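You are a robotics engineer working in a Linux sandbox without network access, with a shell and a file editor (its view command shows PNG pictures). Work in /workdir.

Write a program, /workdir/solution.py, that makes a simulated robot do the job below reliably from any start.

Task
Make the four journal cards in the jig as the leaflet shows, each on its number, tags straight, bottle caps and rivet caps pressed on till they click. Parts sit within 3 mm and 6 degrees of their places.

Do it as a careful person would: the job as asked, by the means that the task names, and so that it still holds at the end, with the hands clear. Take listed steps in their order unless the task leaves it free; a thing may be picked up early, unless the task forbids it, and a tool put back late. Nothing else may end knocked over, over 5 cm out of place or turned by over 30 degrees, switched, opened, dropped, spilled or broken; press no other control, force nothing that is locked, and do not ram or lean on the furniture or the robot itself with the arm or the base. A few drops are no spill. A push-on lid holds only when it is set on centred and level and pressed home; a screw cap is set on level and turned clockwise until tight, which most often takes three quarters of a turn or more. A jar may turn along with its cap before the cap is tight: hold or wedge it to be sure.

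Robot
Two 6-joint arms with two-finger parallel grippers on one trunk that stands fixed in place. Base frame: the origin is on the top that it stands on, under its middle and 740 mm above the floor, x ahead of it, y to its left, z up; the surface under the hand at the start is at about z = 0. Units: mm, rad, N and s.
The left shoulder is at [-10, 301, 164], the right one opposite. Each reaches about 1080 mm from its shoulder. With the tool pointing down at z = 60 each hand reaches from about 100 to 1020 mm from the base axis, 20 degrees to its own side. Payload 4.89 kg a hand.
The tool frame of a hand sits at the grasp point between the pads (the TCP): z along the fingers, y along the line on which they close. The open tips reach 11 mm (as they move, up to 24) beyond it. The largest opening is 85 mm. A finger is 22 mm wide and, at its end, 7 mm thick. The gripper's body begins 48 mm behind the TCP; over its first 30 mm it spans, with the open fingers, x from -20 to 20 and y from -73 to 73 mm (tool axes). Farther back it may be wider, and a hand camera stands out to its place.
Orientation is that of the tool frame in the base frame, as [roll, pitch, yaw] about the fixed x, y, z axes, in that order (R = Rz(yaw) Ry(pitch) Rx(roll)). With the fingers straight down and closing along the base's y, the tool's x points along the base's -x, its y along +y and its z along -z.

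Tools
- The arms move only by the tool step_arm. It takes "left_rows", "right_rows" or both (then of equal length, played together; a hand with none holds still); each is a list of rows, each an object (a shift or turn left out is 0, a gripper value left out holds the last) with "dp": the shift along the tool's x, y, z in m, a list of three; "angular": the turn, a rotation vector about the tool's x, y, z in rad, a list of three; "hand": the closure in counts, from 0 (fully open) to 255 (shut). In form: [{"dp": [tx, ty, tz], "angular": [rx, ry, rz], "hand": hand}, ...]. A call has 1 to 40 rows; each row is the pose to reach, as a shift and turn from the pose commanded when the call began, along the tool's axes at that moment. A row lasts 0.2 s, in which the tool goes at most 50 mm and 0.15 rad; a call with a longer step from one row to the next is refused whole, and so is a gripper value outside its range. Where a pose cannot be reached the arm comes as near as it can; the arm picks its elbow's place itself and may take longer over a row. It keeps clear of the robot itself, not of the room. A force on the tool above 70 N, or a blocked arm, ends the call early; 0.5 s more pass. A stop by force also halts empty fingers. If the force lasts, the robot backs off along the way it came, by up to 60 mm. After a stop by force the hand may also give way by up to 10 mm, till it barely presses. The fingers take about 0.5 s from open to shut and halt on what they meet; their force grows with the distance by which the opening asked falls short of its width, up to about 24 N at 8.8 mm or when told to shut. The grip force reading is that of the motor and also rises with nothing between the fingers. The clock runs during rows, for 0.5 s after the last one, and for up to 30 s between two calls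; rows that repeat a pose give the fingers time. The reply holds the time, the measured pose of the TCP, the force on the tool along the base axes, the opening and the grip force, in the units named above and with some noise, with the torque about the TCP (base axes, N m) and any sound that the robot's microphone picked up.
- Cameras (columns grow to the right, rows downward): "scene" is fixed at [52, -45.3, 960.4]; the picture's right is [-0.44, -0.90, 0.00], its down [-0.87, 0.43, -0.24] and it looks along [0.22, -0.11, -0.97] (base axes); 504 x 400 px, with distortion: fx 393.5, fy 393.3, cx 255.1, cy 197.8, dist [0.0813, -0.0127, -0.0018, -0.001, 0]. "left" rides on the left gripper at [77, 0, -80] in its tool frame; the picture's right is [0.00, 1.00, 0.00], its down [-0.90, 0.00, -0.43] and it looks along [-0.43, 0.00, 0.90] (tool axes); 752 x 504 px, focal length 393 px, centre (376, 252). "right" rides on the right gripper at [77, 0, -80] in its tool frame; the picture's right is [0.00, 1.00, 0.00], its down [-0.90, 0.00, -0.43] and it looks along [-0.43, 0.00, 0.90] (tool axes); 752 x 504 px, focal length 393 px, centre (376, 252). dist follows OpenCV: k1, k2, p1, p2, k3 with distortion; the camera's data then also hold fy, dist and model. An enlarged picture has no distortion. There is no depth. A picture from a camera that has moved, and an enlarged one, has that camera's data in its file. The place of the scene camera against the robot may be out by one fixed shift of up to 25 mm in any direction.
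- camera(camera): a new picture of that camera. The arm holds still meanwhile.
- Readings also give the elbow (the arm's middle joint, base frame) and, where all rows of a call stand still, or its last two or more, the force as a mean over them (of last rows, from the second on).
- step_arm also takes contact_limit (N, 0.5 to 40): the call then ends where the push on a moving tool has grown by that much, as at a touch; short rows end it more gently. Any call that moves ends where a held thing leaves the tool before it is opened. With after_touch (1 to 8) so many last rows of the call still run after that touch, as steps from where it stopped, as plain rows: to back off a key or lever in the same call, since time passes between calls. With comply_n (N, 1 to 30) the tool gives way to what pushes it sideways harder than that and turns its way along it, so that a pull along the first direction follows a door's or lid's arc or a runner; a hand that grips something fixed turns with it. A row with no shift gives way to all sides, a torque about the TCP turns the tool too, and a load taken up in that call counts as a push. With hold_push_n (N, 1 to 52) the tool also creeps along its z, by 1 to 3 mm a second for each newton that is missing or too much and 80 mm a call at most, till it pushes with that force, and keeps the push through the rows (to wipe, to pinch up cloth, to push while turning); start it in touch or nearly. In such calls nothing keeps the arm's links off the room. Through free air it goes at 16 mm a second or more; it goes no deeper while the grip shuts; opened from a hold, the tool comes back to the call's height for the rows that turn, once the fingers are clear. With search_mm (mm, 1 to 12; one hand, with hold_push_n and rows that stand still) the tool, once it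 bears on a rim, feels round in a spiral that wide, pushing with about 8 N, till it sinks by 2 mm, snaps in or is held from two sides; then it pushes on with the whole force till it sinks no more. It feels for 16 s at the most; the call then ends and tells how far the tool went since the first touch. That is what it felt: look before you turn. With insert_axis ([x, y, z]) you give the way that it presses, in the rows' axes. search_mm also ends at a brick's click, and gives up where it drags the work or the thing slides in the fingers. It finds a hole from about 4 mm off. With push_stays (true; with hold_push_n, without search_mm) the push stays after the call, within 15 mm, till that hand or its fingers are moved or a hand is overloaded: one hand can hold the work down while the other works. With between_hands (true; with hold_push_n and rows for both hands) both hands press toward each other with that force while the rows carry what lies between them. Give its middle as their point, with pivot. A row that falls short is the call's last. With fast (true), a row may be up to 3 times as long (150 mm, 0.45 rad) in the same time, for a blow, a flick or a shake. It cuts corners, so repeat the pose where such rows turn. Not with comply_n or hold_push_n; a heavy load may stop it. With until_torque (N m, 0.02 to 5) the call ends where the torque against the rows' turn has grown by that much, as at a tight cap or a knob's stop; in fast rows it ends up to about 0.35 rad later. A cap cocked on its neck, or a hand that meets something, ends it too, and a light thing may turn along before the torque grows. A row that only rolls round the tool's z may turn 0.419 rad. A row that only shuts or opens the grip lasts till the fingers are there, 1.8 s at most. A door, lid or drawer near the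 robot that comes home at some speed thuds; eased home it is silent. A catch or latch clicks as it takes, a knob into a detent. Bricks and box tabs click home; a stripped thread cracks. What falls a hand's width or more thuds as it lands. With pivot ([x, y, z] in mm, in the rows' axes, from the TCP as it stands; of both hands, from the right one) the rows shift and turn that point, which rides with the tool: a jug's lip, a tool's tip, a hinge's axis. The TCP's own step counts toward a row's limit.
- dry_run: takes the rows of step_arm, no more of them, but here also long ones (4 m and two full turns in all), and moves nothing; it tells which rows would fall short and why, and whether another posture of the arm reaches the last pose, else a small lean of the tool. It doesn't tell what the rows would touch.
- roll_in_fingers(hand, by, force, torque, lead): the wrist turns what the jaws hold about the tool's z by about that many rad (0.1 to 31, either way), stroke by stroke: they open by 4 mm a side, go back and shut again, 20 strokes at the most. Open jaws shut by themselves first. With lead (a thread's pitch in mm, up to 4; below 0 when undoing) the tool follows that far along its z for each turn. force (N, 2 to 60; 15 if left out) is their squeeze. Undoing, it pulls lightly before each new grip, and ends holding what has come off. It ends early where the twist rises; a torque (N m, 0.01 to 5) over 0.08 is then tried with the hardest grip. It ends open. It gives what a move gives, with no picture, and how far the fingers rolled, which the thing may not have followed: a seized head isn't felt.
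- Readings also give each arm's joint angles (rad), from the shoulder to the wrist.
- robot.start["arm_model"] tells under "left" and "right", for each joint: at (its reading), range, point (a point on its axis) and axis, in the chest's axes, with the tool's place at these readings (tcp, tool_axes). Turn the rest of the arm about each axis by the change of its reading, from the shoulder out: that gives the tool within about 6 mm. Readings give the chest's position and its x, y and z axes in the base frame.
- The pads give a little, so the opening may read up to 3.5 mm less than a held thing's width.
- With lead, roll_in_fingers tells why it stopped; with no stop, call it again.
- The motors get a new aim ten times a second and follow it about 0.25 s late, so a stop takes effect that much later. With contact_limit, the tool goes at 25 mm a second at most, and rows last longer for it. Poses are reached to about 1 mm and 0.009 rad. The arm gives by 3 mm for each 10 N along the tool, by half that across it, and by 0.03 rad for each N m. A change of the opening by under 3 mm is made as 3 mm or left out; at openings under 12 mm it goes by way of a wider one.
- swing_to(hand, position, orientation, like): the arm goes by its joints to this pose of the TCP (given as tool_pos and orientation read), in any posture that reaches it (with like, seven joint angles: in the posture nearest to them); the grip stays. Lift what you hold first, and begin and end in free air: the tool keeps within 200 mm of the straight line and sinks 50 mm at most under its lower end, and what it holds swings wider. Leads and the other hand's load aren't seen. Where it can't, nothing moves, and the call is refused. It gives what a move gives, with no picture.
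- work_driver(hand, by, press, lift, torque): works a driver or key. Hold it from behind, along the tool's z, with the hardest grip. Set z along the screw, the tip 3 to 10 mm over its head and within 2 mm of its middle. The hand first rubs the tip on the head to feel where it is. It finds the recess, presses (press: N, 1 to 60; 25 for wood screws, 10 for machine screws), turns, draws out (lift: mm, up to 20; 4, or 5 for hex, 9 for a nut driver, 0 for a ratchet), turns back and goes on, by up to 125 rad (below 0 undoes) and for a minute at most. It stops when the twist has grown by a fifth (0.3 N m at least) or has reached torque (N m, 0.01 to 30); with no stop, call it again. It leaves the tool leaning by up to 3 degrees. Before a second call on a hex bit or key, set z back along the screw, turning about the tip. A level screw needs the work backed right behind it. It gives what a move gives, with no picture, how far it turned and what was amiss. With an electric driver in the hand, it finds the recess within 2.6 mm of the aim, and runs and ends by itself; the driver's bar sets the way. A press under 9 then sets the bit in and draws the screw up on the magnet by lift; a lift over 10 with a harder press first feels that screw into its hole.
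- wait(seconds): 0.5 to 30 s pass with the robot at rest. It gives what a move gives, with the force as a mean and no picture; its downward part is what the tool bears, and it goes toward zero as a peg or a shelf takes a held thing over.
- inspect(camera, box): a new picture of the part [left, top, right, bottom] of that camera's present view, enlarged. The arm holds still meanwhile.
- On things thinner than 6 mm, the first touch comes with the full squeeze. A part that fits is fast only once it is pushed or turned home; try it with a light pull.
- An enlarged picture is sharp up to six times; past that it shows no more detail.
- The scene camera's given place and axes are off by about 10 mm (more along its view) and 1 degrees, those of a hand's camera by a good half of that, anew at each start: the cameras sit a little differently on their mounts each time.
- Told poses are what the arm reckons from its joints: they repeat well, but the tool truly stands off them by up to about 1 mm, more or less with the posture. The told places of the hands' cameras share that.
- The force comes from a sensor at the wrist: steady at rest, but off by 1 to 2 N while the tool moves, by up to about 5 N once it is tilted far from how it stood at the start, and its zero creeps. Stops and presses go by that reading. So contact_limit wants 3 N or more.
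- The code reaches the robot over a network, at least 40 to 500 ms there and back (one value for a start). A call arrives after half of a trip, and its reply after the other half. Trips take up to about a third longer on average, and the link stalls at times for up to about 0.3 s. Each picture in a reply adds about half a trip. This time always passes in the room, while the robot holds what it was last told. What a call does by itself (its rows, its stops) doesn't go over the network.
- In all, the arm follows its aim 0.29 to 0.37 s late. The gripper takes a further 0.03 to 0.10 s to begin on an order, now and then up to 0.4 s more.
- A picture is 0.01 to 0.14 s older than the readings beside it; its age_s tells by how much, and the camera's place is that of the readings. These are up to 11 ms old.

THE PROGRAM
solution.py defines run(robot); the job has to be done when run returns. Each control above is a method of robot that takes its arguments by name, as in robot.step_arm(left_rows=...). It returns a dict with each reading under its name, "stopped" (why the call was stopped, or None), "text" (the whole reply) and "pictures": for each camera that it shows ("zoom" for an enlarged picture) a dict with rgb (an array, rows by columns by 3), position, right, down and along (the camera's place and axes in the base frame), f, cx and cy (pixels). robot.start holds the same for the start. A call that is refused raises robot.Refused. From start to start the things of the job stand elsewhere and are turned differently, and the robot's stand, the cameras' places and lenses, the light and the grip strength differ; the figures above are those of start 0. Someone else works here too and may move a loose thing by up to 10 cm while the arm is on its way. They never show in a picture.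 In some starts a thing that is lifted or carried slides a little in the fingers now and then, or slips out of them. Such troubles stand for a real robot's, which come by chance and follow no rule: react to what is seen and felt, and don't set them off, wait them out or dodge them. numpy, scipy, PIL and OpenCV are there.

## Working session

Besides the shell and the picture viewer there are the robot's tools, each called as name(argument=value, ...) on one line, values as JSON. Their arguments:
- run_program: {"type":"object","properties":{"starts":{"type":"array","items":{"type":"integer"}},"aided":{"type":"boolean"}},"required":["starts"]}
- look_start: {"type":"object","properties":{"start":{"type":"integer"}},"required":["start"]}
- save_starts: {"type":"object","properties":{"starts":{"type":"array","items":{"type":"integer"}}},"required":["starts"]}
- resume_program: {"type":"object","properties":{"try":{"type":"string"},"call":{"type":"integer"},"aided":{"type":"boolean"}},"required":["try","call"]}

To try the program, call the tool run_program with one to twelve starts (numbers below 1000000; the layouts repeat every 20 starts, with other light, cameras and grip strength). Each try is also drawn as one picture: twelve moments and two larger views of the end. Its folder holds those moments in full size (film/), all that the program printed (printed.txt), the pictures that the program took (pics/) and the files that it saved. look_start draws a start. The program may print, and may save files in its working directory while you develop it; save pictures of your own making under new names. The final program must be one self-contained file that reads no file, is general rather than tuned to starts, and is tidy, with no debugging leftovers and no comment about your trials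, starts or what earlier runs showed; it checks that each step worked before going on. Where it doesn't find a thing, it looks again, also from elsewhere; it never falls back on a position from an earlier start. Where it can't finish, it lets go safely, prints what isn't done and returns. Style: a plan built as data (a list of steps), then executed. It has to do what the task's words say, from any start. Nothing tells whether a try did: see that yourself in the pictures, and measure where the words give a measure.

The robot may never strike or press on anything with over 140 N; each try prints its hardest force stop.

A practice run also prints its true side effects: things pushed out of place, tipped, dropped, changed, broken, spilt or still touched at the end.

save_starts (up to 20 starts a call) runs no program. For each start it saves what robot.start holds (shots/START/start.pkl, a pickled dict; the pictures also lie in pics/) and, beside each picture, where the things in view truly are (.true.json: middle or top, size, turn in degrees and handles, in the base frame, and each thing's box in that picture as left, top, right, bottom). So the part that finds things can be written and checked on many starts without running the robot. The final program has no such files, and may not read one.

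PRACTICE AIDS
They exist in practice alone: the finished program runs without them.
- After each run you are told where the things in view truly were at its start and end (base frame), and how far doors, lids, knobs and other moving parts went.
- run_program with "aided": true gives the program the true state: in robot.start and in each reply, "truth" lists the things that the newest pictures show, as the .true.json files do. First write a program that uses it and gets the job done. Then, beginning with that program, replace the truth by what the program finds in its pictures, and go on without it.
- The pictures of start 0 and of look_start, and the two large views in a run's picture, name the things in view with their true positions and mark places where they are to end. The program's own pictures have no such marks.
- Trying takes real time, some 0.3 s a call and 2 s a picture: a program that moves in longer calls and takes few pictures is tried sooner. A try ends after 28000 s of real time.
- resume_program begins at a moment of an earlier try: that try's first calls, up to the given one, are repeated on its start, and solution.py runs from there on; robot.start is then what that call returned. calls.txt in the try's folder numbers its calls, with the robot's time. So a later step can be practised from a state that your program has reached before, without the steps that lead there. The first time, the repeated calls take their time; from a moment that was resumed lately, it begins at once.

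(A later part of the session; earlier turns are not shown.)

```bash
cd /workdir; cat src/e_shot.py
```

```text
# ---------------------------------------------------------------- pictures

class Shot:
    """A picture of a hand camera, with what stood in front of that camera."""

    def __init__(self, picture, hand, blockers, load=()):
        self.rgb = np.asarray(picture['rgb'], np.float32)
        self.tone = cv2.GaussianBlur(np.sqrt(self.rgb + 4), (0, 0), 0.7)
        axes = np.array([picture[name] for name in ('right', 'down', 'along')], float).T
        self.told = Pose(np.array(picture['position'], float), Rotation.from_matrix(axes).as_matrix())
        self.focal = picture['f']
        self.middle = np.array([picture['cx'], picture['cy']]) - 0.5
        self.hand, self.blockers, self.load = hand, blockers, load
        self.noise = np.median(np.linalg.norm(self.tone[:, 2:] - self.tone[:, :-2], axis=2)) / 2

    @property
    def pose(self):
        return self.told @ self.hand.correction

    def project(self, points):
        local = self.pose.inverse() @ points
        return self.middle + self.focal * local[..., :2] / np.maximum(local[..., 2:], 1)

    def pixel_size(self, point):
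        return (self.pose.inverse() @ point)[..., 2] / self.focal

    def shows(self, points, blockers=()):
        """Which points lie in the picture with nothing known in front of them."""
        pixels = self.project(points)
        free = ((pixels > 2) & (pixels < np.array(self.rgb.shape[1::-1]) - 3)).all(axis=-1)
        for solid in [*self.blockers, *blockers]:
            into = solid.pose.inverse()
            eye = into @ self.pose.p
            rays = into @ points - eye + 1e-9
            half = np.array(solid.size) / 2
            low, high = (half * [-1, -1, 0] - eye) / rays, (half * [1, 1, 2] - eye) / rays
            enters, leaves = np.minimum(low, high).max(axis=-1), np.maximum(low, high).min(axis=-1)
            free &= (enters > leaves) | (enters > 1) | (leaves < 0)
        return free

    @staticmethod
    def read(image, pixels):
        pixels = pixels.astype(np.float32)
        flat = pixels.reshape(len(pixels), -1, 2)
        values = cv2.remap(image, flat[..., 0], flat[..., 1], cv2.INTER_LINEAR, borderMode=cv2.BORDER_REPLICATE)
        return values.reshape(*pixels.shape[:-1], 3)

    def colours(self, points):
        return self.read(self.rgb, self.project(points))

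    def patch(self, plane, half, cell):
        """The picture laid on a plane (rows along its x, columns along its y), and where that holds."""
        x, y = (np.arange(-round(h / cell), round(h / cell) + 1) * cell for h in half)
        points = plane @ np.stack(np.meshgrid(x, y, [0.0], indexing='ij'), axis=-1)[:, :, 0]
        blur = 0.4 * cell / max(self.pixel_size(plane.p), 1e-3)
        image = cv2.GaussianBlur(self.rgb, (0, 0), min(blur, 8)) if blur > 0.6 else self.rgb
        free = self.shows(points[::3, ::3]).astype(np.uint8)
        free = cv2.erode(cv2.resize(free, (len(y), len(x)), interpolation=cv2.INTER_NEAREST), np.ones((5, 5)))
        return self.read(image, self.project(points)), free > 0

    def grain(self, plane, half, cell):
        """Directions of the edges on a plane, as complex numbers with twice their angle."""
        image, free = self.patch(plane, half, cell)
        tone = cv2.GaussianBlur(np.sqrt(image + 4), (0, 0), 0.7)
        slope = np.gradient(tone, axis=0) + 1j * np.gradient(tone, axis=1)
        power = (np.abs(slope) ** 2).sum(axis=2)
        floor = 6 * np.median(power[free]) + 0.002 if free.any() else 1
        return ndimage.gaussian_filter((slope ** 2).sum(axis=2) / (power + floor) * free, 0.6), free

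    def outline(self, kind, pose):
        """The edges of a thing that face this camera, in the thing's frame."""
        rays = kind.rims[..., :3] - pose.inverse() @ self.pose.p
        outermost = np.argmax((rays * kind.rims[..., 3:]).sum(axis=2) / np.abs(rays[..., 2]), axis=0)
        rim = kind.rims[outermost, np.arange(len(outermost))]
        return np.vstack([kind.marks, rim[rim[:, 2] < kind.height] if len(kind.marks) else rim])

    def trace(self, thing, reach, blockers=()):
        """Find a thing's edges near where its pose puts them.

        Gives the points and the way across the edge at each (square to the line of sight),
        both in the thing's frame, how far along that way the edge shows, and how clearly.
        """
        edges = self.outline(thing.kind, thing.pose)
        blockers = blockers if thing is self.hand.load else [*blockers, *self.load]
        edges = edges[self.shows(thing.pose @ edges[:, :3], blockers)]
        if len(edges) < 3:
            return np.empty((0, 3)), np.empty((0, 3)), np.empty(0), np.empty(0)
        seen = self.pose.inverse() @ thing.pose
        places, along = seen @ edges[:, :3], np.cross(UP, edges[:, 3:]) @ seen.R.T
        across = np.cross(along, places)
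        across /= np.linalg.norm(across, axis=1, keepdims=True)
        pixel = places[:, 2].mean() / self.focal
        blur = max(0.7 * pixel, reach / 8, 0.06)
        steps = np.arange(-round(2 * reach / blur) - 5, round(2 * reach / blur) + 6) * blur / 2
        points = (places[:, None, None] + steps[:, None, None] * across[:, None, None]
                  + np.linspace(-0.4, 0.4, 5)[:, None] * along[:, None, None])
        profile = self.read(self.tone, self.middle + self.focal * points[..., :2] / points[..., 2:]).mean(axis=2)
        rise = np.linalg.norm(ndimage.gaussian_filter1d(profile, 2, axis=1, order=1, mode='nearest'), axis=2)
        peaks = (rise >= np.roll(rise, 1, axis=1)) & (rise >= np.roll(rise, -1, axis=1))
        merit = np.sqrt(rise) * peaks * np.exp(-(steps / reach) ** 2)
        best, row = 1 + np.argmax(merit[:, 1:-1], axis=1), np.arange(len(edges))
        before, at, after = rise[row, best - 1], rise[row, best], rise[row, best + 1]
        shift = np.clip(0.5 * (before - after) / (before - 2 * at + after - 1e-9), -1, 1)
        contrast = 5 * at * peaks[row, best]
        clarity = contrast ** 2 / (contrast ** 2 + (0.15 + 2 * self.noise) ** 2)
        return edges[:, :3], across @ seen.R, steps[best] + shift * blur / 2, clarity


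def seek(shot, kind, centre, reach, cell, yaws=None, count=1):
    """The likeliest poses, with their scores, of a thing standing near centre and at its height."""
    if yaws is None:
        yaws = np.linspace(0, kind.period, 1 + int(kind.period * kind.radius / cell / 2.5), endpoint=False)
    plane = Pose(centre + kind.height * UP)
    edges = kind.marks
    if not len(edges):
        edges, eye = shot.outline(kind, Pose(centre)).copy(), shot.pose.p - centre
        edges[:, :3] = eye + (edges[:, :3] - eye) * ((kind.height - eye[2]) / (edges[:, 2:3] - eye[2]))
    size = int(np.linalg.norm(edges[:, :2], axis=1).max() / cell) + 2
    grain, _ = shot.grain(plane, np.broadcast_to(reach, 2) + size * cell, cell)
    grain = np.dstack([grain.real, grain.imag]).astype(np.float32)
    scores = []
    for yaw in yaws:
        cells = np.round(edges[:, :3] @ turn(yaw).T / cell).astype(int) + size
        doubled = 2 * (np.arctan2(edges[:, 4], edges[:, 3]) + yaw)
        template = np.zeros((2 * size + 1, 2 * size + 1, 2), np.float32)
        np.add.at(template, (cells[:, 0], cells[:, 1]), np.stack([np.cos(doubled), np.sin(doubled)], axis=1))
        scores.append(cv2.matchTemplate(grain, template, cv2.TM_CCORR) / len(edges))
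    score = np.max(scores, axis=0)
    peaks = np.argwhere(score == ndimage.maximum_filter(score, int(min(kind.size[:2]) / cell / 2) * 2 + 1))
    peaks = sorted(map(tuple, peaks), key=lambda peak: -score[peak])[:count]
    return [(Pose(centre + at_height((peak - (np.array(score.shape) - 1) / 2) * cell, 0),
                  turn(yaws[np.argmax([s[peak] for s in scores])])), score[peak]) for peak in peaks]


LEVEL = (5, 5, 0, 0, 0, 0.2)
UPRIGHT = (5, 5, 8, 0, 0, 0.2)
LOOSE = (5, 5, 8, 0.15, 0.15, 0.2)


def nudge(twist):
    return Pose(twist[:3], rot(twist[3:]))


def fit(thing, shots, slack, reach=2.0, blockers=()):
    """Move a thing till its edges lie on those in the shots; gives the share of them that was found.

    slack is how far the thing may be out, along and about its own axes.
    """
    stiffness, moved = (np.array(slack) + 1e-6) ** -2, np.zeros(6)
    finest = max(0.4, *(shot.pixel_size(thing.top) for shot in shots))
    for span in [*np.geomspace(max(reach, 2 * finest), finest, 5), finest]:
        rows, gaps, weights, shares = [], [], [], []
        for shot in shots:
            points, across, gap, clarity = shot.trace(thing, span, blockers)
            rows.append(np.hstack([across, np.cross(points, across)]))
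            gaps.append(gap)
            weights.append(clarity * 20 / (20 + len(gap)))
            shares.append(np.sum(clarity * (np.abs(gap) < 0.7 * span)) / max(len(gap), 24))
        rows, gaps, weights = np.vstack(rows), np.concatenate(gaps), np.concatenate(weights)
        step = np.zeros(6)
        for width in span * np.array([1, 0.6, 0.45, 0.4]):
            trust = weights / (1 + ((gaps - rows @ step) / width) ** 2) ** 2 / (0.3 * span) ** 2
            step = np.linalg.solve(rows.T * trust @ rows + np.diag(stiffness),
                                   rows.T @ (trust * gaps) - moved * stiffness)
        moved += step
        thing.pose = thing.pose @ nudge(step)
    return min(shares)


def read_digit(shot, plane, half):
    """The digit printed round a plane's origin, and how well it matches."""
    x, y = np.meshgrid((np.arange(32) - 15.5) / 16 * half[0], (23.5 - np.arange(48)) / 24 * half[1])
    matches = []
    for dx, dy in itertools.product((-0.7, 0, 0.7), repeat=2):
        light = shot.colours(plane @ np.dstack([x + dx, y + dy, 0 * x])).max(axis=2)
        ink = -np.minimum(light, np.percentile(light, 60)).reshape(12, 4, 8, 4).mean(axis=(1, 3)).ravel()
        ink = (ink - ink.mean()) / (ink.std() + 1)
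        for digit, drawing in DIGITS.items():
            model = np.array(['.+#'.index(c) for c in drawing.replace(' ', '')])
            matches.append((np.mean(ink * (model - model.mean())) / model.std(), digit))
    return max(matches)[::-1]


def read_number(shot, thing, place, half):
    """Label a thing by its digit and turn its frame so that the digit is upright; gives the match."""
    readings = [(read_digit(shot, pose @ Pose.flat(*place, thing.kind.height), half), pose)
                for pose in (thing.pose, thing.pose @ Pose.flat(0, 0, 0, np.pi))]
    (thing.label, match), thing.pose = max(
        readings, key=lambda reading: reading[0][1] + 0.1 * np.cos(reading[1].yaw + np.pi / 2))
    return match


def find_jig(shot):
    """The rough pose of the blue plate in a wide picture, or None."""
    plane, half, cell = Pose.flat(400, 0, PLATE.height), np.array([400, 900]), 3
    image, free = shot.patch(plane, half, cell)
    blue = ndimage.binary_closing(free & (image[..., 2] > 1.3 * image[..., 0] + 10))
    labels, count = ndimage.label(blue)
    for label in 1 + np.argsort(-np.bincount(labels.ravel())[1:])[:3]:
        middle, size, angle = cv2.minAreaRect(np.argwhere(labels == label).astype(np.float32))
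        if np.allclose(sorted(size, reverse=True), np.divide(PLATE.size[:2], cell), rtol=0.13):
            yaw = angle * DEG + (size[0] < size[1]) * np.pi / 2
            place = (np.array(middle) - (np.array(blue.shape) - 1) / 2) * cell
            return plane @ Pose.flat(*place, 0, wrap(yaw + np.pi / 2, np.pi) - np.pi / 2)
    return None


def find_border(shot, guess, reach, length, ends):
    """Where the wood of the table meets something paler, near a guess whose x points at that thing.

    With ends, wood is to show again past both ends of the border. Gives its pose and contrast.
    """
    cell, band = 2, 5
    template = np.ones((2 * band, round(length / cell) + 6 * band * ends), np.float32)
    template[band:, 3 * band * ends:template.shape[1] - 3 * band * ends] = -1
    half = np.add(reach, np.multiply(template.shape, cell / 2))
    best = (0, guess)
    for turns in (np.arange(-12, 13, 2), np.arange(-1.5, 2, 0.5)):
        for plane in [Pose(guess.p, best[1].R @ turn(angle * DEG)) for angle in turns]:
            image, free = shot.patch(plane, half, cell)
            wood = (image[..., 0] - image[..., 2]) / (image[..., 0] + image[..., 2] + 10)
            wood = (np.clip(wood - (np.percentile(wood[free], 85) - 0.2), -0.15, 0.15) * free if free.any() else 0 * wood)
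            score = cv2.matchTemplate(wood.astype(np.float32), template, cv2.TM_CCORR) / template.size / 0.15
            peak = np.unravel_index(score.argmax(), score.shape)
            if score[peak] > best[0]:
                best = (score[peak], plane @ Pose.flat(*(peak - (np.array(score.shape) - 1) / 2) * cell, 0))
    return best[::-1]


def align_camera(hand, shots, jig):
    """Find how a camera sits on its mount, and where the pockets are, from shots taken all round them.

    Gives the root mean square of what is left over.
    """
    sightings = []
    for shot in shots:
        yaws = jig.pose.yaw + np.arange(-5, 6) * DEG
        seen = Thing(POCKETS, seek(shot, POCKETS, jig.pose.p, 24, 1.5, yaws)[0][0])
        if fit(seen, [shot], LOOSE, 3) > 0.4:
            points = POCKETS.marks[::4, :3]
            points = points[shot.shows(seen.pose @ points)]
            sightings.append((shot.told, points, shot.pose.inverse() @ (seen.pose @ points)))
    if len(sightings) < 4:
        return np.inf

    def unpack(x):
        return nudge(x[:6]), jig.pose @ Pose.flat(x[6], x[7], 0, x[8])

    def misses(x):
        correction, pose = unpack(x)
        result = [0.2 * x[:6] / [10, 10, 10, 0.01, 0.01, 0.01]]
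        for told, points, local in sightings:
            model = (told @ correction).inverse() @ (pose @ points)
            result.append((model[:, :2] * local[:, 2:] / model[:, 2:] - local[:, :2]).ravel())
        return np.concatenate(result)

    solution = optimize.least_squares(misses, np.zeros(9), x_scale='jac', loss='soft_l1', f_scale=0.3)
    hand.correction, jig.pose = unpack(solution.x)
    return np.sqrt(np.mean(solution.fun ** 2))


def tint(shot, thing, radius, x=0.0, z=None):
    """The colours, white balanced, on a circle on top of a thing."""
    points = ring(radius, thing.kind.height if z is None else z, x, 24)[:, :3]
    return shot.colours(thing.pose @ points) / shot.hand.white + 0.01


def recognise(shot, thing):
    """Whether a thing has the looks of its kind; cards and daisies get their label."""
    if thing.kind is CARD:
        return read_number(shot, thing, *CARD_DIGIT) > 0.6
    if thing.kind is DAISY:
        colour = np.median(tint(shot, thing, 9), axis=0)
        thing.label = min(DAISY_COLOURS, key=lambda name: np.linalg.norm(colour / colour[0] - DAISY_COLOURS[name]))
        thing.pose = thing.pose @ Pose.flat(0, 0, 0, wrap(thing.pose.yaw, DAISY.period) - thing.pose.yaw - np.pi / 2)
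        return True
    if thing.kind is CAP:
        disc, skirt = (np.median(tint(shot, thing, radius), axis=0) for radius in (4, 9.5))
        return disc[2] < 0.5 * disc[0] and skirt[2] > 1.2 * skirt[0]
    if thing.kind is TAG:
        eyelet, body = (np.median(tint(shot, thing, radius, TAG_HOLE), axis=0) for radius in (4, 6.2))
        return eyelet[1] < 0.66 * eyelet[0] and 0.7 < body[1] / body[0] < 1.05
    dome = np.vstack([tint(shot, thing, radius, z=7) for radius in (0.8, 2, 3.2, 4.4)])
    red, green, blue = np.median(dome, axis=0)
    return green - blue > 0.37 * red and dome[:, 1].max() > 1.45 * np.percentile(dome[:, 1], 20)


def spot(shot, kind, centre, reach):
    """The parts of a kind that a shot shows near centre and at about its height, the clearest first."""
    found, cell = [], 1.5 if kind is CARD else 1.0
    for pose, score in seek(shot, kind, centre, reach, cell, count=8):
        if score > 0.28:
            thing = Thing(kind, seek(shot, kind, pose.p, 4, 0.7 * cell, [pose.yaw])[0][0])
            if fit(thing, [shot], LEVEL, 2) > 0.45 and recognise(shot, thing):
                found.append(thing)
    return found
```

```bash
cd /workdir; cat src/f_hand.py src/g_hold.py
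```

```text
# ---------------------------------------------------------------- a hand

MARGINS = {'arm': 8, 'wrist': 8, 'body': 3, 'fingers': 0}


def vantage(axes, point, distance, ahead, aside=0.0):
    """The tool pose whose camera sees a point from that far, at those angles to the tool's z."""
    ray = np.array([-np.tan(ahead), np.tan(aside), 1])
    return Pose(point - axes @ (distance * ray / np.linalg.norm(ray) + CAMERA_MOUNT.p), axes)


def line(start, end, step):
    distance, angle = start.apart(end)
    count = 1 + int(max(distance / step, angle / 0.1))
    return [start.toward(end, k / count) for k in range(1, count + 1)]


class Hand:
    """One arm with its gripper and camera."""

    def __init__(self, robot, side):
        self.robot, self.side = robot, side
        self.arm = Linkage(robot.start['arm_model'][side], robot.start['chest position'])
        self.lens = robot.start['pictures'][side]
        self.home = Pose(self.arm.base + [140, -np.sign(self.arm.base[1]) * WRIST_SIDE, 396], pointing(0))
        self.correction, self.aligned = Pose(np.zeros(3)), False
        self.white = np.ones(3)
        self.load, self.hold = None, None
        self.heard = ''
        self.take_readings(robot.start)
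        self.aim, self.trail = self.pose, []

    def take_readings(self, reply):
        self.pose = Pose(np.array(reply[f'{self.side}_tool_pos'], float),
                         Rotation.from_euler('xyz', reply[f'{self.side}_orientation']).as_matrix())
        self.angles = np.delete(np.array(reply[f'{self.side}_joint angles'], float), 2)
        self.force = np.array(reply[f'{self.side}_force'], float)
        self.gap = reply[f'{self.side}_finger_gap']
        self.heard += str(reply.get('heard', ''))

    # ---- moving

    def play(self, poses, gap=None, **limits):
        """Run through poses, one row each; tells why the robot stopped early, if it did."""
        for first in range(0, len(poses), 40):
            path = [self.aim] + poses[first:first + 40]
            steps = [self.aim.inverse() @ pose for pose in path[1:]]
            rows = [{'dp': (step.p / 1000).tolist(), 'angular': rotvec(step.R).tolist()} for step in steps]
            if gap is not None:
                rows[0]['hand'] = int(np.clip(round(255 * (1 - gap / OPEN)), 0, 255))
            try:
                reply = self.robot.step_arm(**{f'{self.side}_rows': rows}, **limits)
            except self.robot.Refused as refusal:
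                raise Trouble(f'a move was refused: {refusal}') from refusal
            self.take_readings(reply)
            self.aim = path[-1]
            if reply['stopped']:
                passed = [pose for one, two in zip(path, path[1:]) for pose in [one] + line(one, two, 0.3)]
                self.aim = min(passed, key=lambda pose: np.dot(pose.apart(self.pose), [1, 100]))
                return reply['stopped']
        return None

    def follow(self, poses, gap=None):
        """Run through poses in free air and make sure that the hand got there."""
        stop = self.play(poses + poses[-1:], gap)
        distance, angle = self.pose.apart(poses[-1])
        self.check_grip()
        if stop or distance > 1.6 or angle > 0.012:
            self.aim = self.pose
            if stop or distance > 15 or angle > 0.06:
                raise Trouble(f'the {self.side} arm did not get to its pose ({stop or "out of reach"})')
            self.play(line(self.aim, poses[-1], 20) + poses[-1:])

    def settle(self, target, tolerance=0.45):
        """Go straight to a pose and correct the aim till the hand is there."""
        self.follow(line(self.aim, target, 15))
        for _ in range(4):
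            error = target.p - self.pose.p
            if np.hypot(error[0], error[1]) <= tolerance:
                return
            self.aim = self.aim.shifted(-0.7 * error)
            self.play([target, target])

    def feel(self, target, limit):
        """Creep straight to a pose; tells whether something was touched on the way."""
        stop = self.play(line(self.aim, target, 1.5), contact_limit=limit)
        self.check_grip()
        return bool(stop)

    def rise(self):
        """Draw the fingers straight back till they clear all the parts."""
        if self.aim.p[2] < HOVER - 3:
            start = self.aim.shifted(9 * UP)
            self.follow(line(self.aim, start, 5) + line(start, hovering(start), 14))

    def grip(self, gap):
        self.play([self.aim] * 3, gap)

    @property
    def carried(self):
        """The pose of the part in the fingers."""
        return self.pose @ self.hold.tool.inverse()

    def check_grip(self):
        if self.load and self.gap < self.hold.width - 3:
            raise Dropped(f'the {self.load} is not in the fingers')

    # ---- planning

    def clearance(self, poses, gap, obstacles):
        """The least room, in each pose, round the fingers and round the rest of the arm."""
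        result = np.full((2, len(poses)), -np.inf)
        angles = np.array([self.arm.joints(pose) for pose in poses])
        within = self.arm.slack(angles) > 0.05
        if not within.any():
            return result
        balls = self.arm.balls(angles[within], gap)
        room = {}
        for name, margin in MARGINS.items():
            centres, radii = balls[name]
            distance = obstacles.distance(centres.reshape(-1, 3)).reshape(len(centres), -1)
            room[name] = (distance - radii).min(axis=1) - margin
        for one, two in itertools.product(('body', 'fingers'), ('column', 'arm')):
            between = np.linalg.norm(balls[one][0][:, :, None] - balls[two][0][:, None], axis=3)
            room[one, two] = (between - balls[one][1][:, None] - balls[two][1]).min(axis=(1, 2)) - 12
        result[:, within] = room.pop('fingers'), np.min(list(room.values()), axis=0)
        return result

    def effort(self, pose):
        """How far the joints have to turn to a pose."""
        return np.abs(self.arm.joints(pose) - self.angles).max()

    def bulk(self, pose, margin=0.0):
        """Centres and radii of balls over the whole arm with the tool in a pose."""
        balls = self.arm.balls(self.arm.joints(pose), self.gap).values()
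        return np.vstack([centres[0] for centres, _ in balls]), np.concatenate([radii for _, radii in balls]) + margin

    def leg(self, start, end, level):
        """Poses from one to another as the joints would go or, if level, swinging evenly round the base."""
        ends = np.array([self.arm.joints(start), self.arm.joints(end)])
        one, two = start.p - self.arm.base, end.p - self.arm.base
        sweep = wrap(np.arctan2(two[1], two[0]) - np.arctan2(one[1], one[0]))
        two = turn(-sweep) @ two
        count = 1 + int(np.abs(ends[1] - ends[0]).max() / 0.12)
        while True:
            shares = np.arange(1, count + 1) / count
            poses = self.arm.poses(ends[0] + shares[:, None] * (ends[1] - ends[0]))
            if level:
                poses = [Pose(self.arm.base + turn(t * sweep) @ (one + t * (two - one)), pose.R)
                         for t, pose in zip(shares, poses)]
            steps = np.max([a.apart(b) for a, b in zip([start] + poses, poses)], axis=0)
            excess = np.max(steps / [28 if self.load else 42, 0.13])
            if excess <= 1:
                return poses
            count = 1 + int(count * excess)

    def route(self, goal, gap, obstacles):
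        """Poses that lead to a goal clear of everything, by way of other stops if need be; or None."""
        stops = [self.aim, goal, self.home]
        for pose in stops[:2]:
            inward = at_height(self.arm.base - pose.p, 0)
            ways = -pose.R[:, 2], UP, inward / np.linalg.norm(inward), [1, 0, 0], [0, -np.sign(pose.p[1]), 0]
            stops += [pose.shifted(np.multiply(way, length)) for way in ways for length in (70, 180)]
            stops += [Pose(np.array([350, 0.8 * pose.p[1] + y, z]), pointing(other.yaw + np.pi))
                      for other in stops[:2] for y in (0, 0.3 * self.arm.base[1]) for z in (130, 320)]
        stops += self.trail
        room = self.clearance(stops, gap, obstacles).min(axis=0)
        needed = min(8, *(room[:2] - 1))
        if not np.isfinite(needed):
            return None
        stops = [stop for stop, free in zip(stops, room >= needed) if free]
        angles = np.array([self.arm.joints(stop) for stop in stops])
        lengths, legs = 1 + cdist(angles, angles), {}
        while True:
            before = dijkstra(lengths, indices=1, return_predecessors=True)[1]
            poses, at = [], 0
            if before[at] < 0:
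                return None
            while at != 1:
                hop = at, before[at]
                if hop not in legs:
                    tries = (self.leg(stops[hop[0]], stops[hop[1]], level) for level in (True, False))
                    legs[hop] = next((leg for leg in tries if self.clearance(leg, gap, obstacles).min() >= needed), None)
                if not legs[hop]:
                    lengths[hop] = lengths[hop[::-1]] = np.inf
                    break
                poses, at = poses + poses[-1:] + legs[hop], hop[1]
            else:
                return poses

    # ---- looking

    def hidden(self, pose, points, solids):
        """The share of the points that the arm or these solids hide from the camera."""
        shares = np.linspace(0.03, 0.6, 12)[:, None, None]
        rays = (points + shares * (pose @ CAMERA_MOUNT.p - points)).reshape(-1, 3)
        return (Obstacles(solids, self.bulk(pose)).distance(rays).reshape(len(shares), -1) < 0).any(axis=0).mean()

    def blockers(self, pose):
        """The parts of the gripper that are in front of the camera."""
        tip, half = tip_reach(self.gap), self.gap / 2
        boxes = [block((-21, -76, tip - 110), (21, 76, tip - 62))]
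        for side in (-1, 1):
            for inner, outer, width, back, front in ((0, 14, 13, 40, -2), (-1, 24, 15, 52, 30), (-1, 45, 19, 64, 46)):
                low, high = sorted((side * (half + inner), side * (half + outer)))
                boxes.append(block((-width, low, tip - back), (width, high, tip - front)))
        return [Solid(pose @ box.pose, box.size) for box in boxes]

    def shoot(self, points=None):
        """A picture enlarged to take in these points, or the whole view."""
        size = np.array(self.lens['rgb'].shape[1::-1], float)
        middle, half = size / 2, size / 2
        if points is not None:
            local = (self.pose @ CAMERA_MOUNT @ self.correction).inverse() @ points
            pixels = self.lens['f'] * local[:, :2] / np.maximum(local[:, 2:], 1) + [self.lens['cx'], self.lens['cy']]
            low, high = np.clip(pixels.min(axis=0), 0, size), np.clip(pixels.max(axis=0), 0, size)
            half = size / 2 * np.clip(((high - low) / size).max(), 1 / 6, 1)
            middle = np.clip((low + high) / 2, half, size - half)
        box = [int(round(v)) for v in (*(middle - half), *(middle + half))]
        picture = self.robot.inspect(camera=self.side, box=box)['pictures']['zoom']
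        load = [Solid(self.carried.shifted(-2 * UP), np.add(self.load.kind.size, 4))] if self.load else []
        return Shot(picture, self, self.blockers(self.pose), load)


# ---------------------------------------------------------------- ways to hold a part

@dataclass
class Handling:
    """How a kind of part is held and fitted; heights count from its foot."""
    width: float            # between the pads
    play: float             # by how much more they open
    headings: range         # of the hand against the part, in degrees
    leans: tuple            # of the hand, in degrees
    depths: tuple           # heights of the fingertips, the best first
    highest: float          # that the pads' end may lie when the hand leans
    lying: float            # the foot's height where the part is laid out
    stand: tuple            # the size of what it lies on there
    lead: float             # how far above its seat it first meets the posts or guides
    engaged: float          # how far above its seat it is safe to let go
    loose: float = 0.0      # how far above its seat it rests till it is pressed on
    middle: float = 0.0     # where along its x it is held


HANDLING = {
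    CARD: Handling(56, 12, range(0, 360, 180), (0, -10, 10), (-3, 0.6), 0, 17, (72, 42), 5, 3.5),
    DAISY: Handling(36.9, 10, range(15, 360, 30), (0, -10, 10), (-1.2, 0.6), -0.2, 17, (16, 16), 8, 5),
    CAP: Handling(29, 10, range(0, 360, 15), (0, -12, 12, -22, 22), (-0.5, 0.6), 2.5, 15, (16, 16), 5, 3.5, 1.3),
    TAG: Handling(18, 10, range(0, 360, 180), (0, -10, 10), (-1, 0.6), 0, 17, (32, 10), 8, 5, middle=-6),
    RIVET: Handling(13, 9, range(0, 360, 15), (0, -12, 12, -22, 22, -32, 32, 42), (0.9,), 4.2, 4, (), 5, 3.5, 1.9)}


@dataclass(eq=False)
class Hold:
    tool: Pose              # in the part's frame
    width: float
    heading: float
    family: tuple           # holds of a family differ only in their heading
    cost: float


def holds_of(kind):
    way, holds = HANDLING[kind], []
    for heading, lean, depth in itertools.product(way.headings, way.leans, way.depths):
        slope = np.tan(abs(lean) * DEG)
        inset = min(PAD_WIDTH / 2 * np.cos(lean * DEG), 3.3 / max(slope, 1e-6))
        if lean and depth != way.depths[0]:
            continue
        side, axes = np.sign(lean) or 1, pointing(0, lean * DEG)
        corner = np.array([-side * inset, 0, min(depth, way.highest - inset * slope) if lean else depth])
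        tool = Pose(corner - axes @ [side * PAD_WIDTH / 2, 0, tip_reach(way.width)], axes)
        holds.append(Hold(Pose.flat(way.middle, 0, 0, heading * DEG) @ tool, way.width, heading * DEG,
                          (lean, depth), abs(lean) / 6 + 2 * way.depths.index(depth)))
    return holds


HOLDS = {kind: holds_of(kind) for kind in HANDLING}
HOVER = 82.0


def hovering(tool):
    """The pose, straight back from this one, in which the fingers clear all the parts."""
    return tool.shifted(tool.R[:, 2] * min(0, tool.p[2] - HOVER) / -tool.R[2, 2])


def tips_below(tool, width, level):
    """How far the fingertips reach below a level."""
    return level - (tool @ [[side * PAD_WIDTH / 2, 0, tip_reach(width)] for side in (-1, 1)])[:, 2].min()
```

```bash
cd /workdir; cat src/h_cell.py
```

```text
# ---------------------------------------------------------------- the workplace

TABLE = block((-400, -2000, -200), (1500, 2000, 0))
MAST = block((-50, -50, 0), (50, 50, 1200))
WORK = block((-400, -2000, -200), (1500, 2000, 46))
CLUTTER_HEIGHT = 125.0
TILE = np.array([105.0, 130.0])
SIDE_STEPS = [(-62, 0, -25), (-35, 60, -25), (-35, -60, -25), (0, 70, -20), (0, -70, -20), (40, 0, -30), (0, 0, -110)]
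CALIBRATION_VIEWS = [(120, 300, 20), (60, 220, -20), (0, 300, 20), (0, 300, -20),      # heading, distance, aside
                     (-60, 220, 20), (-120, 300, -20), (-180, 220, 0)]


def corners(centre, half):
    return centre + np.array(list(itertools.product(*((-h, h) for h in np.broadcast_to(half, 2)), (0, 15))))


def frame(thing, pose=None):
    """Points that take in a thing with some room round it."""
    return (pose or thing.pose) @ corners(0, np.array(thing.kind.size[:2]) / 2 + 12)


class Cell:
    """The two hands and what is known of the things round them."""

    def __init__(self, robot):
        self.hands = [Hand(robot, 'right'), Hand(robot, 'left')]
        self.active = self.hands[0]
        self.tall = [MAST, block((150, -2000, 0), (1500, 2000, CLUTTER_HEIGHT))]
        self.low = [TABLE]
        self.pockets = {}
        self.loose = []
        self.placed = {}
        self.tiles = []
        self.viewpoints = []
        self.phantoms = []

    # ---- getting about

    def solids(self, without=None):
        things = [*self.pockets.values(), *self.loose, *self.placed.values()]
        return self.low + [solid for thing in things if thing is not without for solid in solids_of(thing)]

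    def near(self, point, reach, without=None):
        return [solid for solid in self.solids(without)
                if np.hypot(*(solid.pose.p - point)[:2]) < reach + np.hypot(*solid.size[:2]) / 2]

    def cover(self, thing):
        """The solids that may hide a thing's edges."""
        return [solid for solid in self.near(thing.pose.p, thing.kind.radius + 15, thing)
                if solid.pose.p[2] + solid.size[2] > thing.pose.p[2] + 2.5]

    def obstacles(self, hand, solids=(WORK,), parked=True, margin=15):
        """What a hand has to avoid: the tall things, the other arm and these solids."""
        other, = (one for one in self.hands if one is not hand)
        return Obstacles([*self.tall, *solids], other.bulk(other.home if parked else other.pose, margin))

    def fly(self, hand, goal, gap=None):
        hand.rise()
        route = hand.route(goal, hand.gap if gap is None else gap, self.obstacles(hand, parked=False))
        if route is None:
            raise Trouble(f'the {hand.side} arm has no free way')
        hand.trail = [hand.aim] + route[2::4]
        hand.follow(route, gap)

    def park(self, hand):
        if hand.aim.apart(hand.home)[0] > 5:
            self.fly(hand, hand.home)

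    def travel(self, hand, goal, gap=None):
        if hand is not self.active:
            self.park(self.active)
            self.active = hand
        self.fly(hand, goal, gap)

    def vantages(self, hand, point, distance, wanted_aside=0):
        """Free poses from which a hand's camera faces a point, each with its cost and heading."""
        options = [(abs(lean + 8) / 20 + abs(aside - wanted_aside) / 15, heading,
                    vantage(pointing(heading * DEG, lean * DEG), point, distance, 17 * DEG, aside * DEG))
                   for heading in range(0, 360, 30) for lean in (0, -15, 15, 30) for aside in (0, -20, 20)]
        room = hand.clearance([pose for *_, pose in options], OPEN, self.obstacles(hand, margin=50)).min(axis=0)
        return [(cost + max(0, 50 - free) / 25, *rest) for (cost, *rest), free in zip(options, room) if free > 12]

    def look(self, point, half, distance):
        """A shot of the surroundings of a point, from a place that has not been used for it yet."""
        used = [eye for target, eye in self.viewpoints if np.linalg.norm(target - point) < 30]
        samples = np.vstack([corners(point, half * share)[::2] for share in (0.2, 0.6)])
        options = []
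        for hand in self.hands:
            for cost, heading, pose in self.vantages(hand, point, distance) if hand.aligned else ():
                repeats = sum(np.linalg.norm(pose @ CAMERA_MOUNT.p - eye) < distance / 4 for eye in used)
                cost += 6 * hand.hidden(pose, samples, self.tall) + 2 * repeats + 0.5 * (heading % 180 != 0)
                options.append((cost + 0.2 * hand.effort(pose) + (hand is not self.active), hand, pose))
        if not options:
            raise Trouble('there is no free view')
        _, hand, pose = min(options, key=lambda option: option[0])
        self.viewpoints.append((point, pose @ CAMERA_MOUNT.p))
        self.travel(hand, pose, OPEN)
        shot = hand.shoot(corners(point, half))
        shot.blockers += self.tall
        return shot

    # ---- the first survey

    def survey(self):
        for hand in self.hands:
            hand.follow([hand.aim])
            self.park(hand)
        overview, jig = self.overview()
        self.find_walls(overview, jig)
        for hand in self.hands:
            self.align(hand, jig, overview)
        if not self.pockets:
            raise Trouble('the pockets of the jig cannot be made out')
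        self.scan()
        self.find_boards(overview)

    def overview(self):
        for hand, heading in itertools.product(self.hands, (0, 25, -25)):
            self.travel(hand, Pose(hand.home.p + [70, 0, 0], pointing(heading * DEG)), OPEN)
            shot = hand.shoot()
            pose = find_jig(shot)
            if pose is not None:
                return shot, Thing(POCKETS, pose)
        raise Trouble('the jig is nowhere to be seen')

    def find_walls(self, shot, jig):
        """Set out the side wall, the leaning leaflet with the wall behind it, and the clutter on the left."""
        x, y, _ = jig.pose.p
        wall, _ = find_border(shot, Pose.flat(400, y - 420, 0, -np.pi / 2), (220, 0), 500, False)
        side = Solid(wall @ Pose.flat(200, 0, 0), (400, 3000, 1500))
        shot.blockers.append(side)
        edge, _ = find_border(shot, Pose.flat(x + 200, y, 0), (100, 150), LEAFLET_WIDTH, True)
        shot.blockers.pop()
        slope = Pose(np.zeros(3), rot([0, -LEAFLET_SLOPE, 0]))
        leaflet = Solid(edge @ slope @ Pose.flat(LEAFLET_LENGTH / 2, 0, -10), (LEAFLET_LENGTH, LEAFLET_WIDTH + 10, 10))
        back = edge.p[0] + LEAFLET_LENGTH * np.cos(LEAFLET_SLOPE)
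        self.tall = [MAST, side, leaflet, block((back, -2000, 0), (1500, 2000, 1500)),
                     block((150, y + 400, 0), (back, 2000, CLUTTER_HEIGHT)),
                     block((edge.p[0] - 40, y + 330, 0), (back, 2000, 280))]
        xs = np.arange(x - 165, back - TILE[0] / 2, 2 * TILE[0])
        ys = np.linspace(wall.p[1] + TILE[1] - 10, y + 400 - TILE[1], 1 + int((y + 400 - wall.p[1]) / TILE[1] / 2))
        self.tiles = [np.array([min(u, edge.p[0] - 50) if abs(v - edge.p[1]) < 200 else u, v, 0])
                      for k, v in enumerate(ys) for u in xs[::(-1) ** k]]

    def align(self, hand, jig, overview):
        """Calibrate a hand's camera on the empty jig; the first hand also reads the pockets' numbers."""
        shots, seen = [], Thing(POCKETS, jig.pose)
        for first in (0, 30):
            for heading, distance, aside in CALIBRATION_VIEWS:
                options = [(cost + abs(wrap(other - heading - first, 360)) / 20, pose)
                           for cost, other, pose in self.vantages(hand, jig.top, distance, aside)]
                with suppress(Trouble, ValueError):
                    self.travel(hand, min(options, key=lambda option: option[0])[1], OPEN)
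                    shots.append(hand.shoot(corners(jig.top, (70, 95))))
            hand.aligned = min(align_camera(hand, shots, seen) for _ in range(3)) < 0.35
            if hand.aligned:
                break
        if not hand.aligned:
            return
        pockets = [Thing(POCKET, seen.pose @ Pose.flat(*place, 0)) for place in POCKET_PLACES]
        hand.white = np.median([tint(shot, pocket, 16)[::6] for shot in shots for pocket in pockets], axis=(0, 1))
        if not self.pockets:
            jig.pose = seen.pose
            for pocket in pockets:
                read_number(max(shots, key=lambda shot: read_number(shot, pocket, *POCKET_DIGIT)), pocket, *POCKET_DIGIT)
                self.pockets[pocket.label] = pocket
            self.low += solids_of(Thing(PLATE, jig.pose.shifted(-PLATE.height * UP)))
        if hand is overview.hand:
            self.find_walls(overview, jig)

    def scan(self):
        """Look over the whole table for the parts as they are laid out."""
        for tile in self.tiles:
            try:
                shot = self.look(tile, TILE + 50, 430)
            except Trouble:
                continue
            for kind, way in HANDLING.items():
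                for part in spot(shot, kind, at_height(tile, way.lying), TILE + 5):
                    if self.note(part) and way.stand:
                        self.low.append(Solid(Pose(at_height(part.pose.p, 0), part.pose.R),
                                              (*way.stand, way.lying), kind.round))

    def find_boards(self, shot):
        for board, kinds in ((REST, (CARD, TAG)), (BOARD, (DAISY, CAP))):
            parts = [part for part in self.loose if part.kind in kinds]
            if parts:
                centre = at_height(np.mean([part.pose.p for part in parts], axis=0), 0)
                thing = Thing(board, seek(shot, board, centre, 50, 2.5, np.arange(-104, -75) * DEG)[0][0])
                fit(thing, [shot], LEVEL, 4)
                self.low += solids_of(thing)
                for part in parts:
                    part.pose = part.pose if part.kind.period else Pose(part.pose.p, thing.pose.R)

    # ---- keeping track of the parts

    def note(self, part):
        """Add a part to the loose ones unless it is known already."""
        for other in [*self.loose, *self.placed.values()]:
            apart = np.hypot(*(other.pose.p - part.pose.p)[:2])
            if other.kind is part.kind and apart < 0.8 * part.kind.size[1]:
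                return False
        self.loose = [other for other in self.loose if part.label is None or str(other) != str(part)] + [part]
        return True

    def search(self, kind, label, origin):
        """Look for a missing part: first round the place where it was last, then all over the table."""
        origin = at_height(origin, 0)
        tiles = sorted(self.tiles, key=lambda tile: np.linalg.norm(tile - origin))
        views = [(origin, 50, 230), (origin, 115, 380)] + [(tile, TILE + 5, 430) for tile in tiles]
        for thorough, (point, reach, distance) in itertools.product((False, True), views):
            try:
                shot = self.look(point, reach + kind.radius, distance)
            except Trouble:
                continue
            for part in (part for z in (2, 12, 22) for part in spot(shot, kind, at_height(point, z), reach)):
                doubtful = any(np.hypot(*(part.pose.p - place)[:2]) < 8 for place in self.phantoms)
                if part.label == label and (thorough or not doubtful) and self.note(part):
                    return part
        raise Missing(f'a {kind.name} cannot be found')

    def view_twice(self, hand, thing, tool, gap=None):
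        """Two shots of a thing: from off to one side of a tool pose, and then hovering over it."""
        hover = hovering(tool)
        sides = [hovering(hover @ Pose(np.array(offset, float))) for offset in SIDE_STEPS]
        room = hand.clearance(sides, gap or hand.gap, self.obstacles(hand)).min(axis=0)
        shots = []
        for pose in sides[np.argmax(np.minimum(room, 8))], hover:
            self.travel(hand, pose, gap)
            shots.append(hand.shoot(np.vstack([frame(thing), frame(hand.load, hand.carried)])
                                    if hand.load and pose is hover else frame(thing)))
        return shots

    def locate(self, part, shots):
        """Fit a part to two shots, at whatever height and tilt it lies; tells whether it is there."""
        start, kind, best = part.pose, part.kind, (0, part.pose)
        yaws = None if kind.period else [start.yaw]
        for z in (start.p[2], 0, 9, 17, 24, 4.5, 13, 30):
            level = seek(shots[0], kind, at_height(start.p, z), 14, 1.2 if kind is CARD else 0.6, yaws)[0][0]
            for slack in UPRIGHT, LOOSE:
                part.pose = level
                share = fit(part, shots, slack, 2.5, self.cover(part)) - 0.08 * (slack is LOOSE)
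                if share > best[0] and recognise(shots[0], part):
                    best = share, part.pose
            if best[0] > 0.65:
                break
        part.pose = best[1]
        return best[0] > 0.45
```

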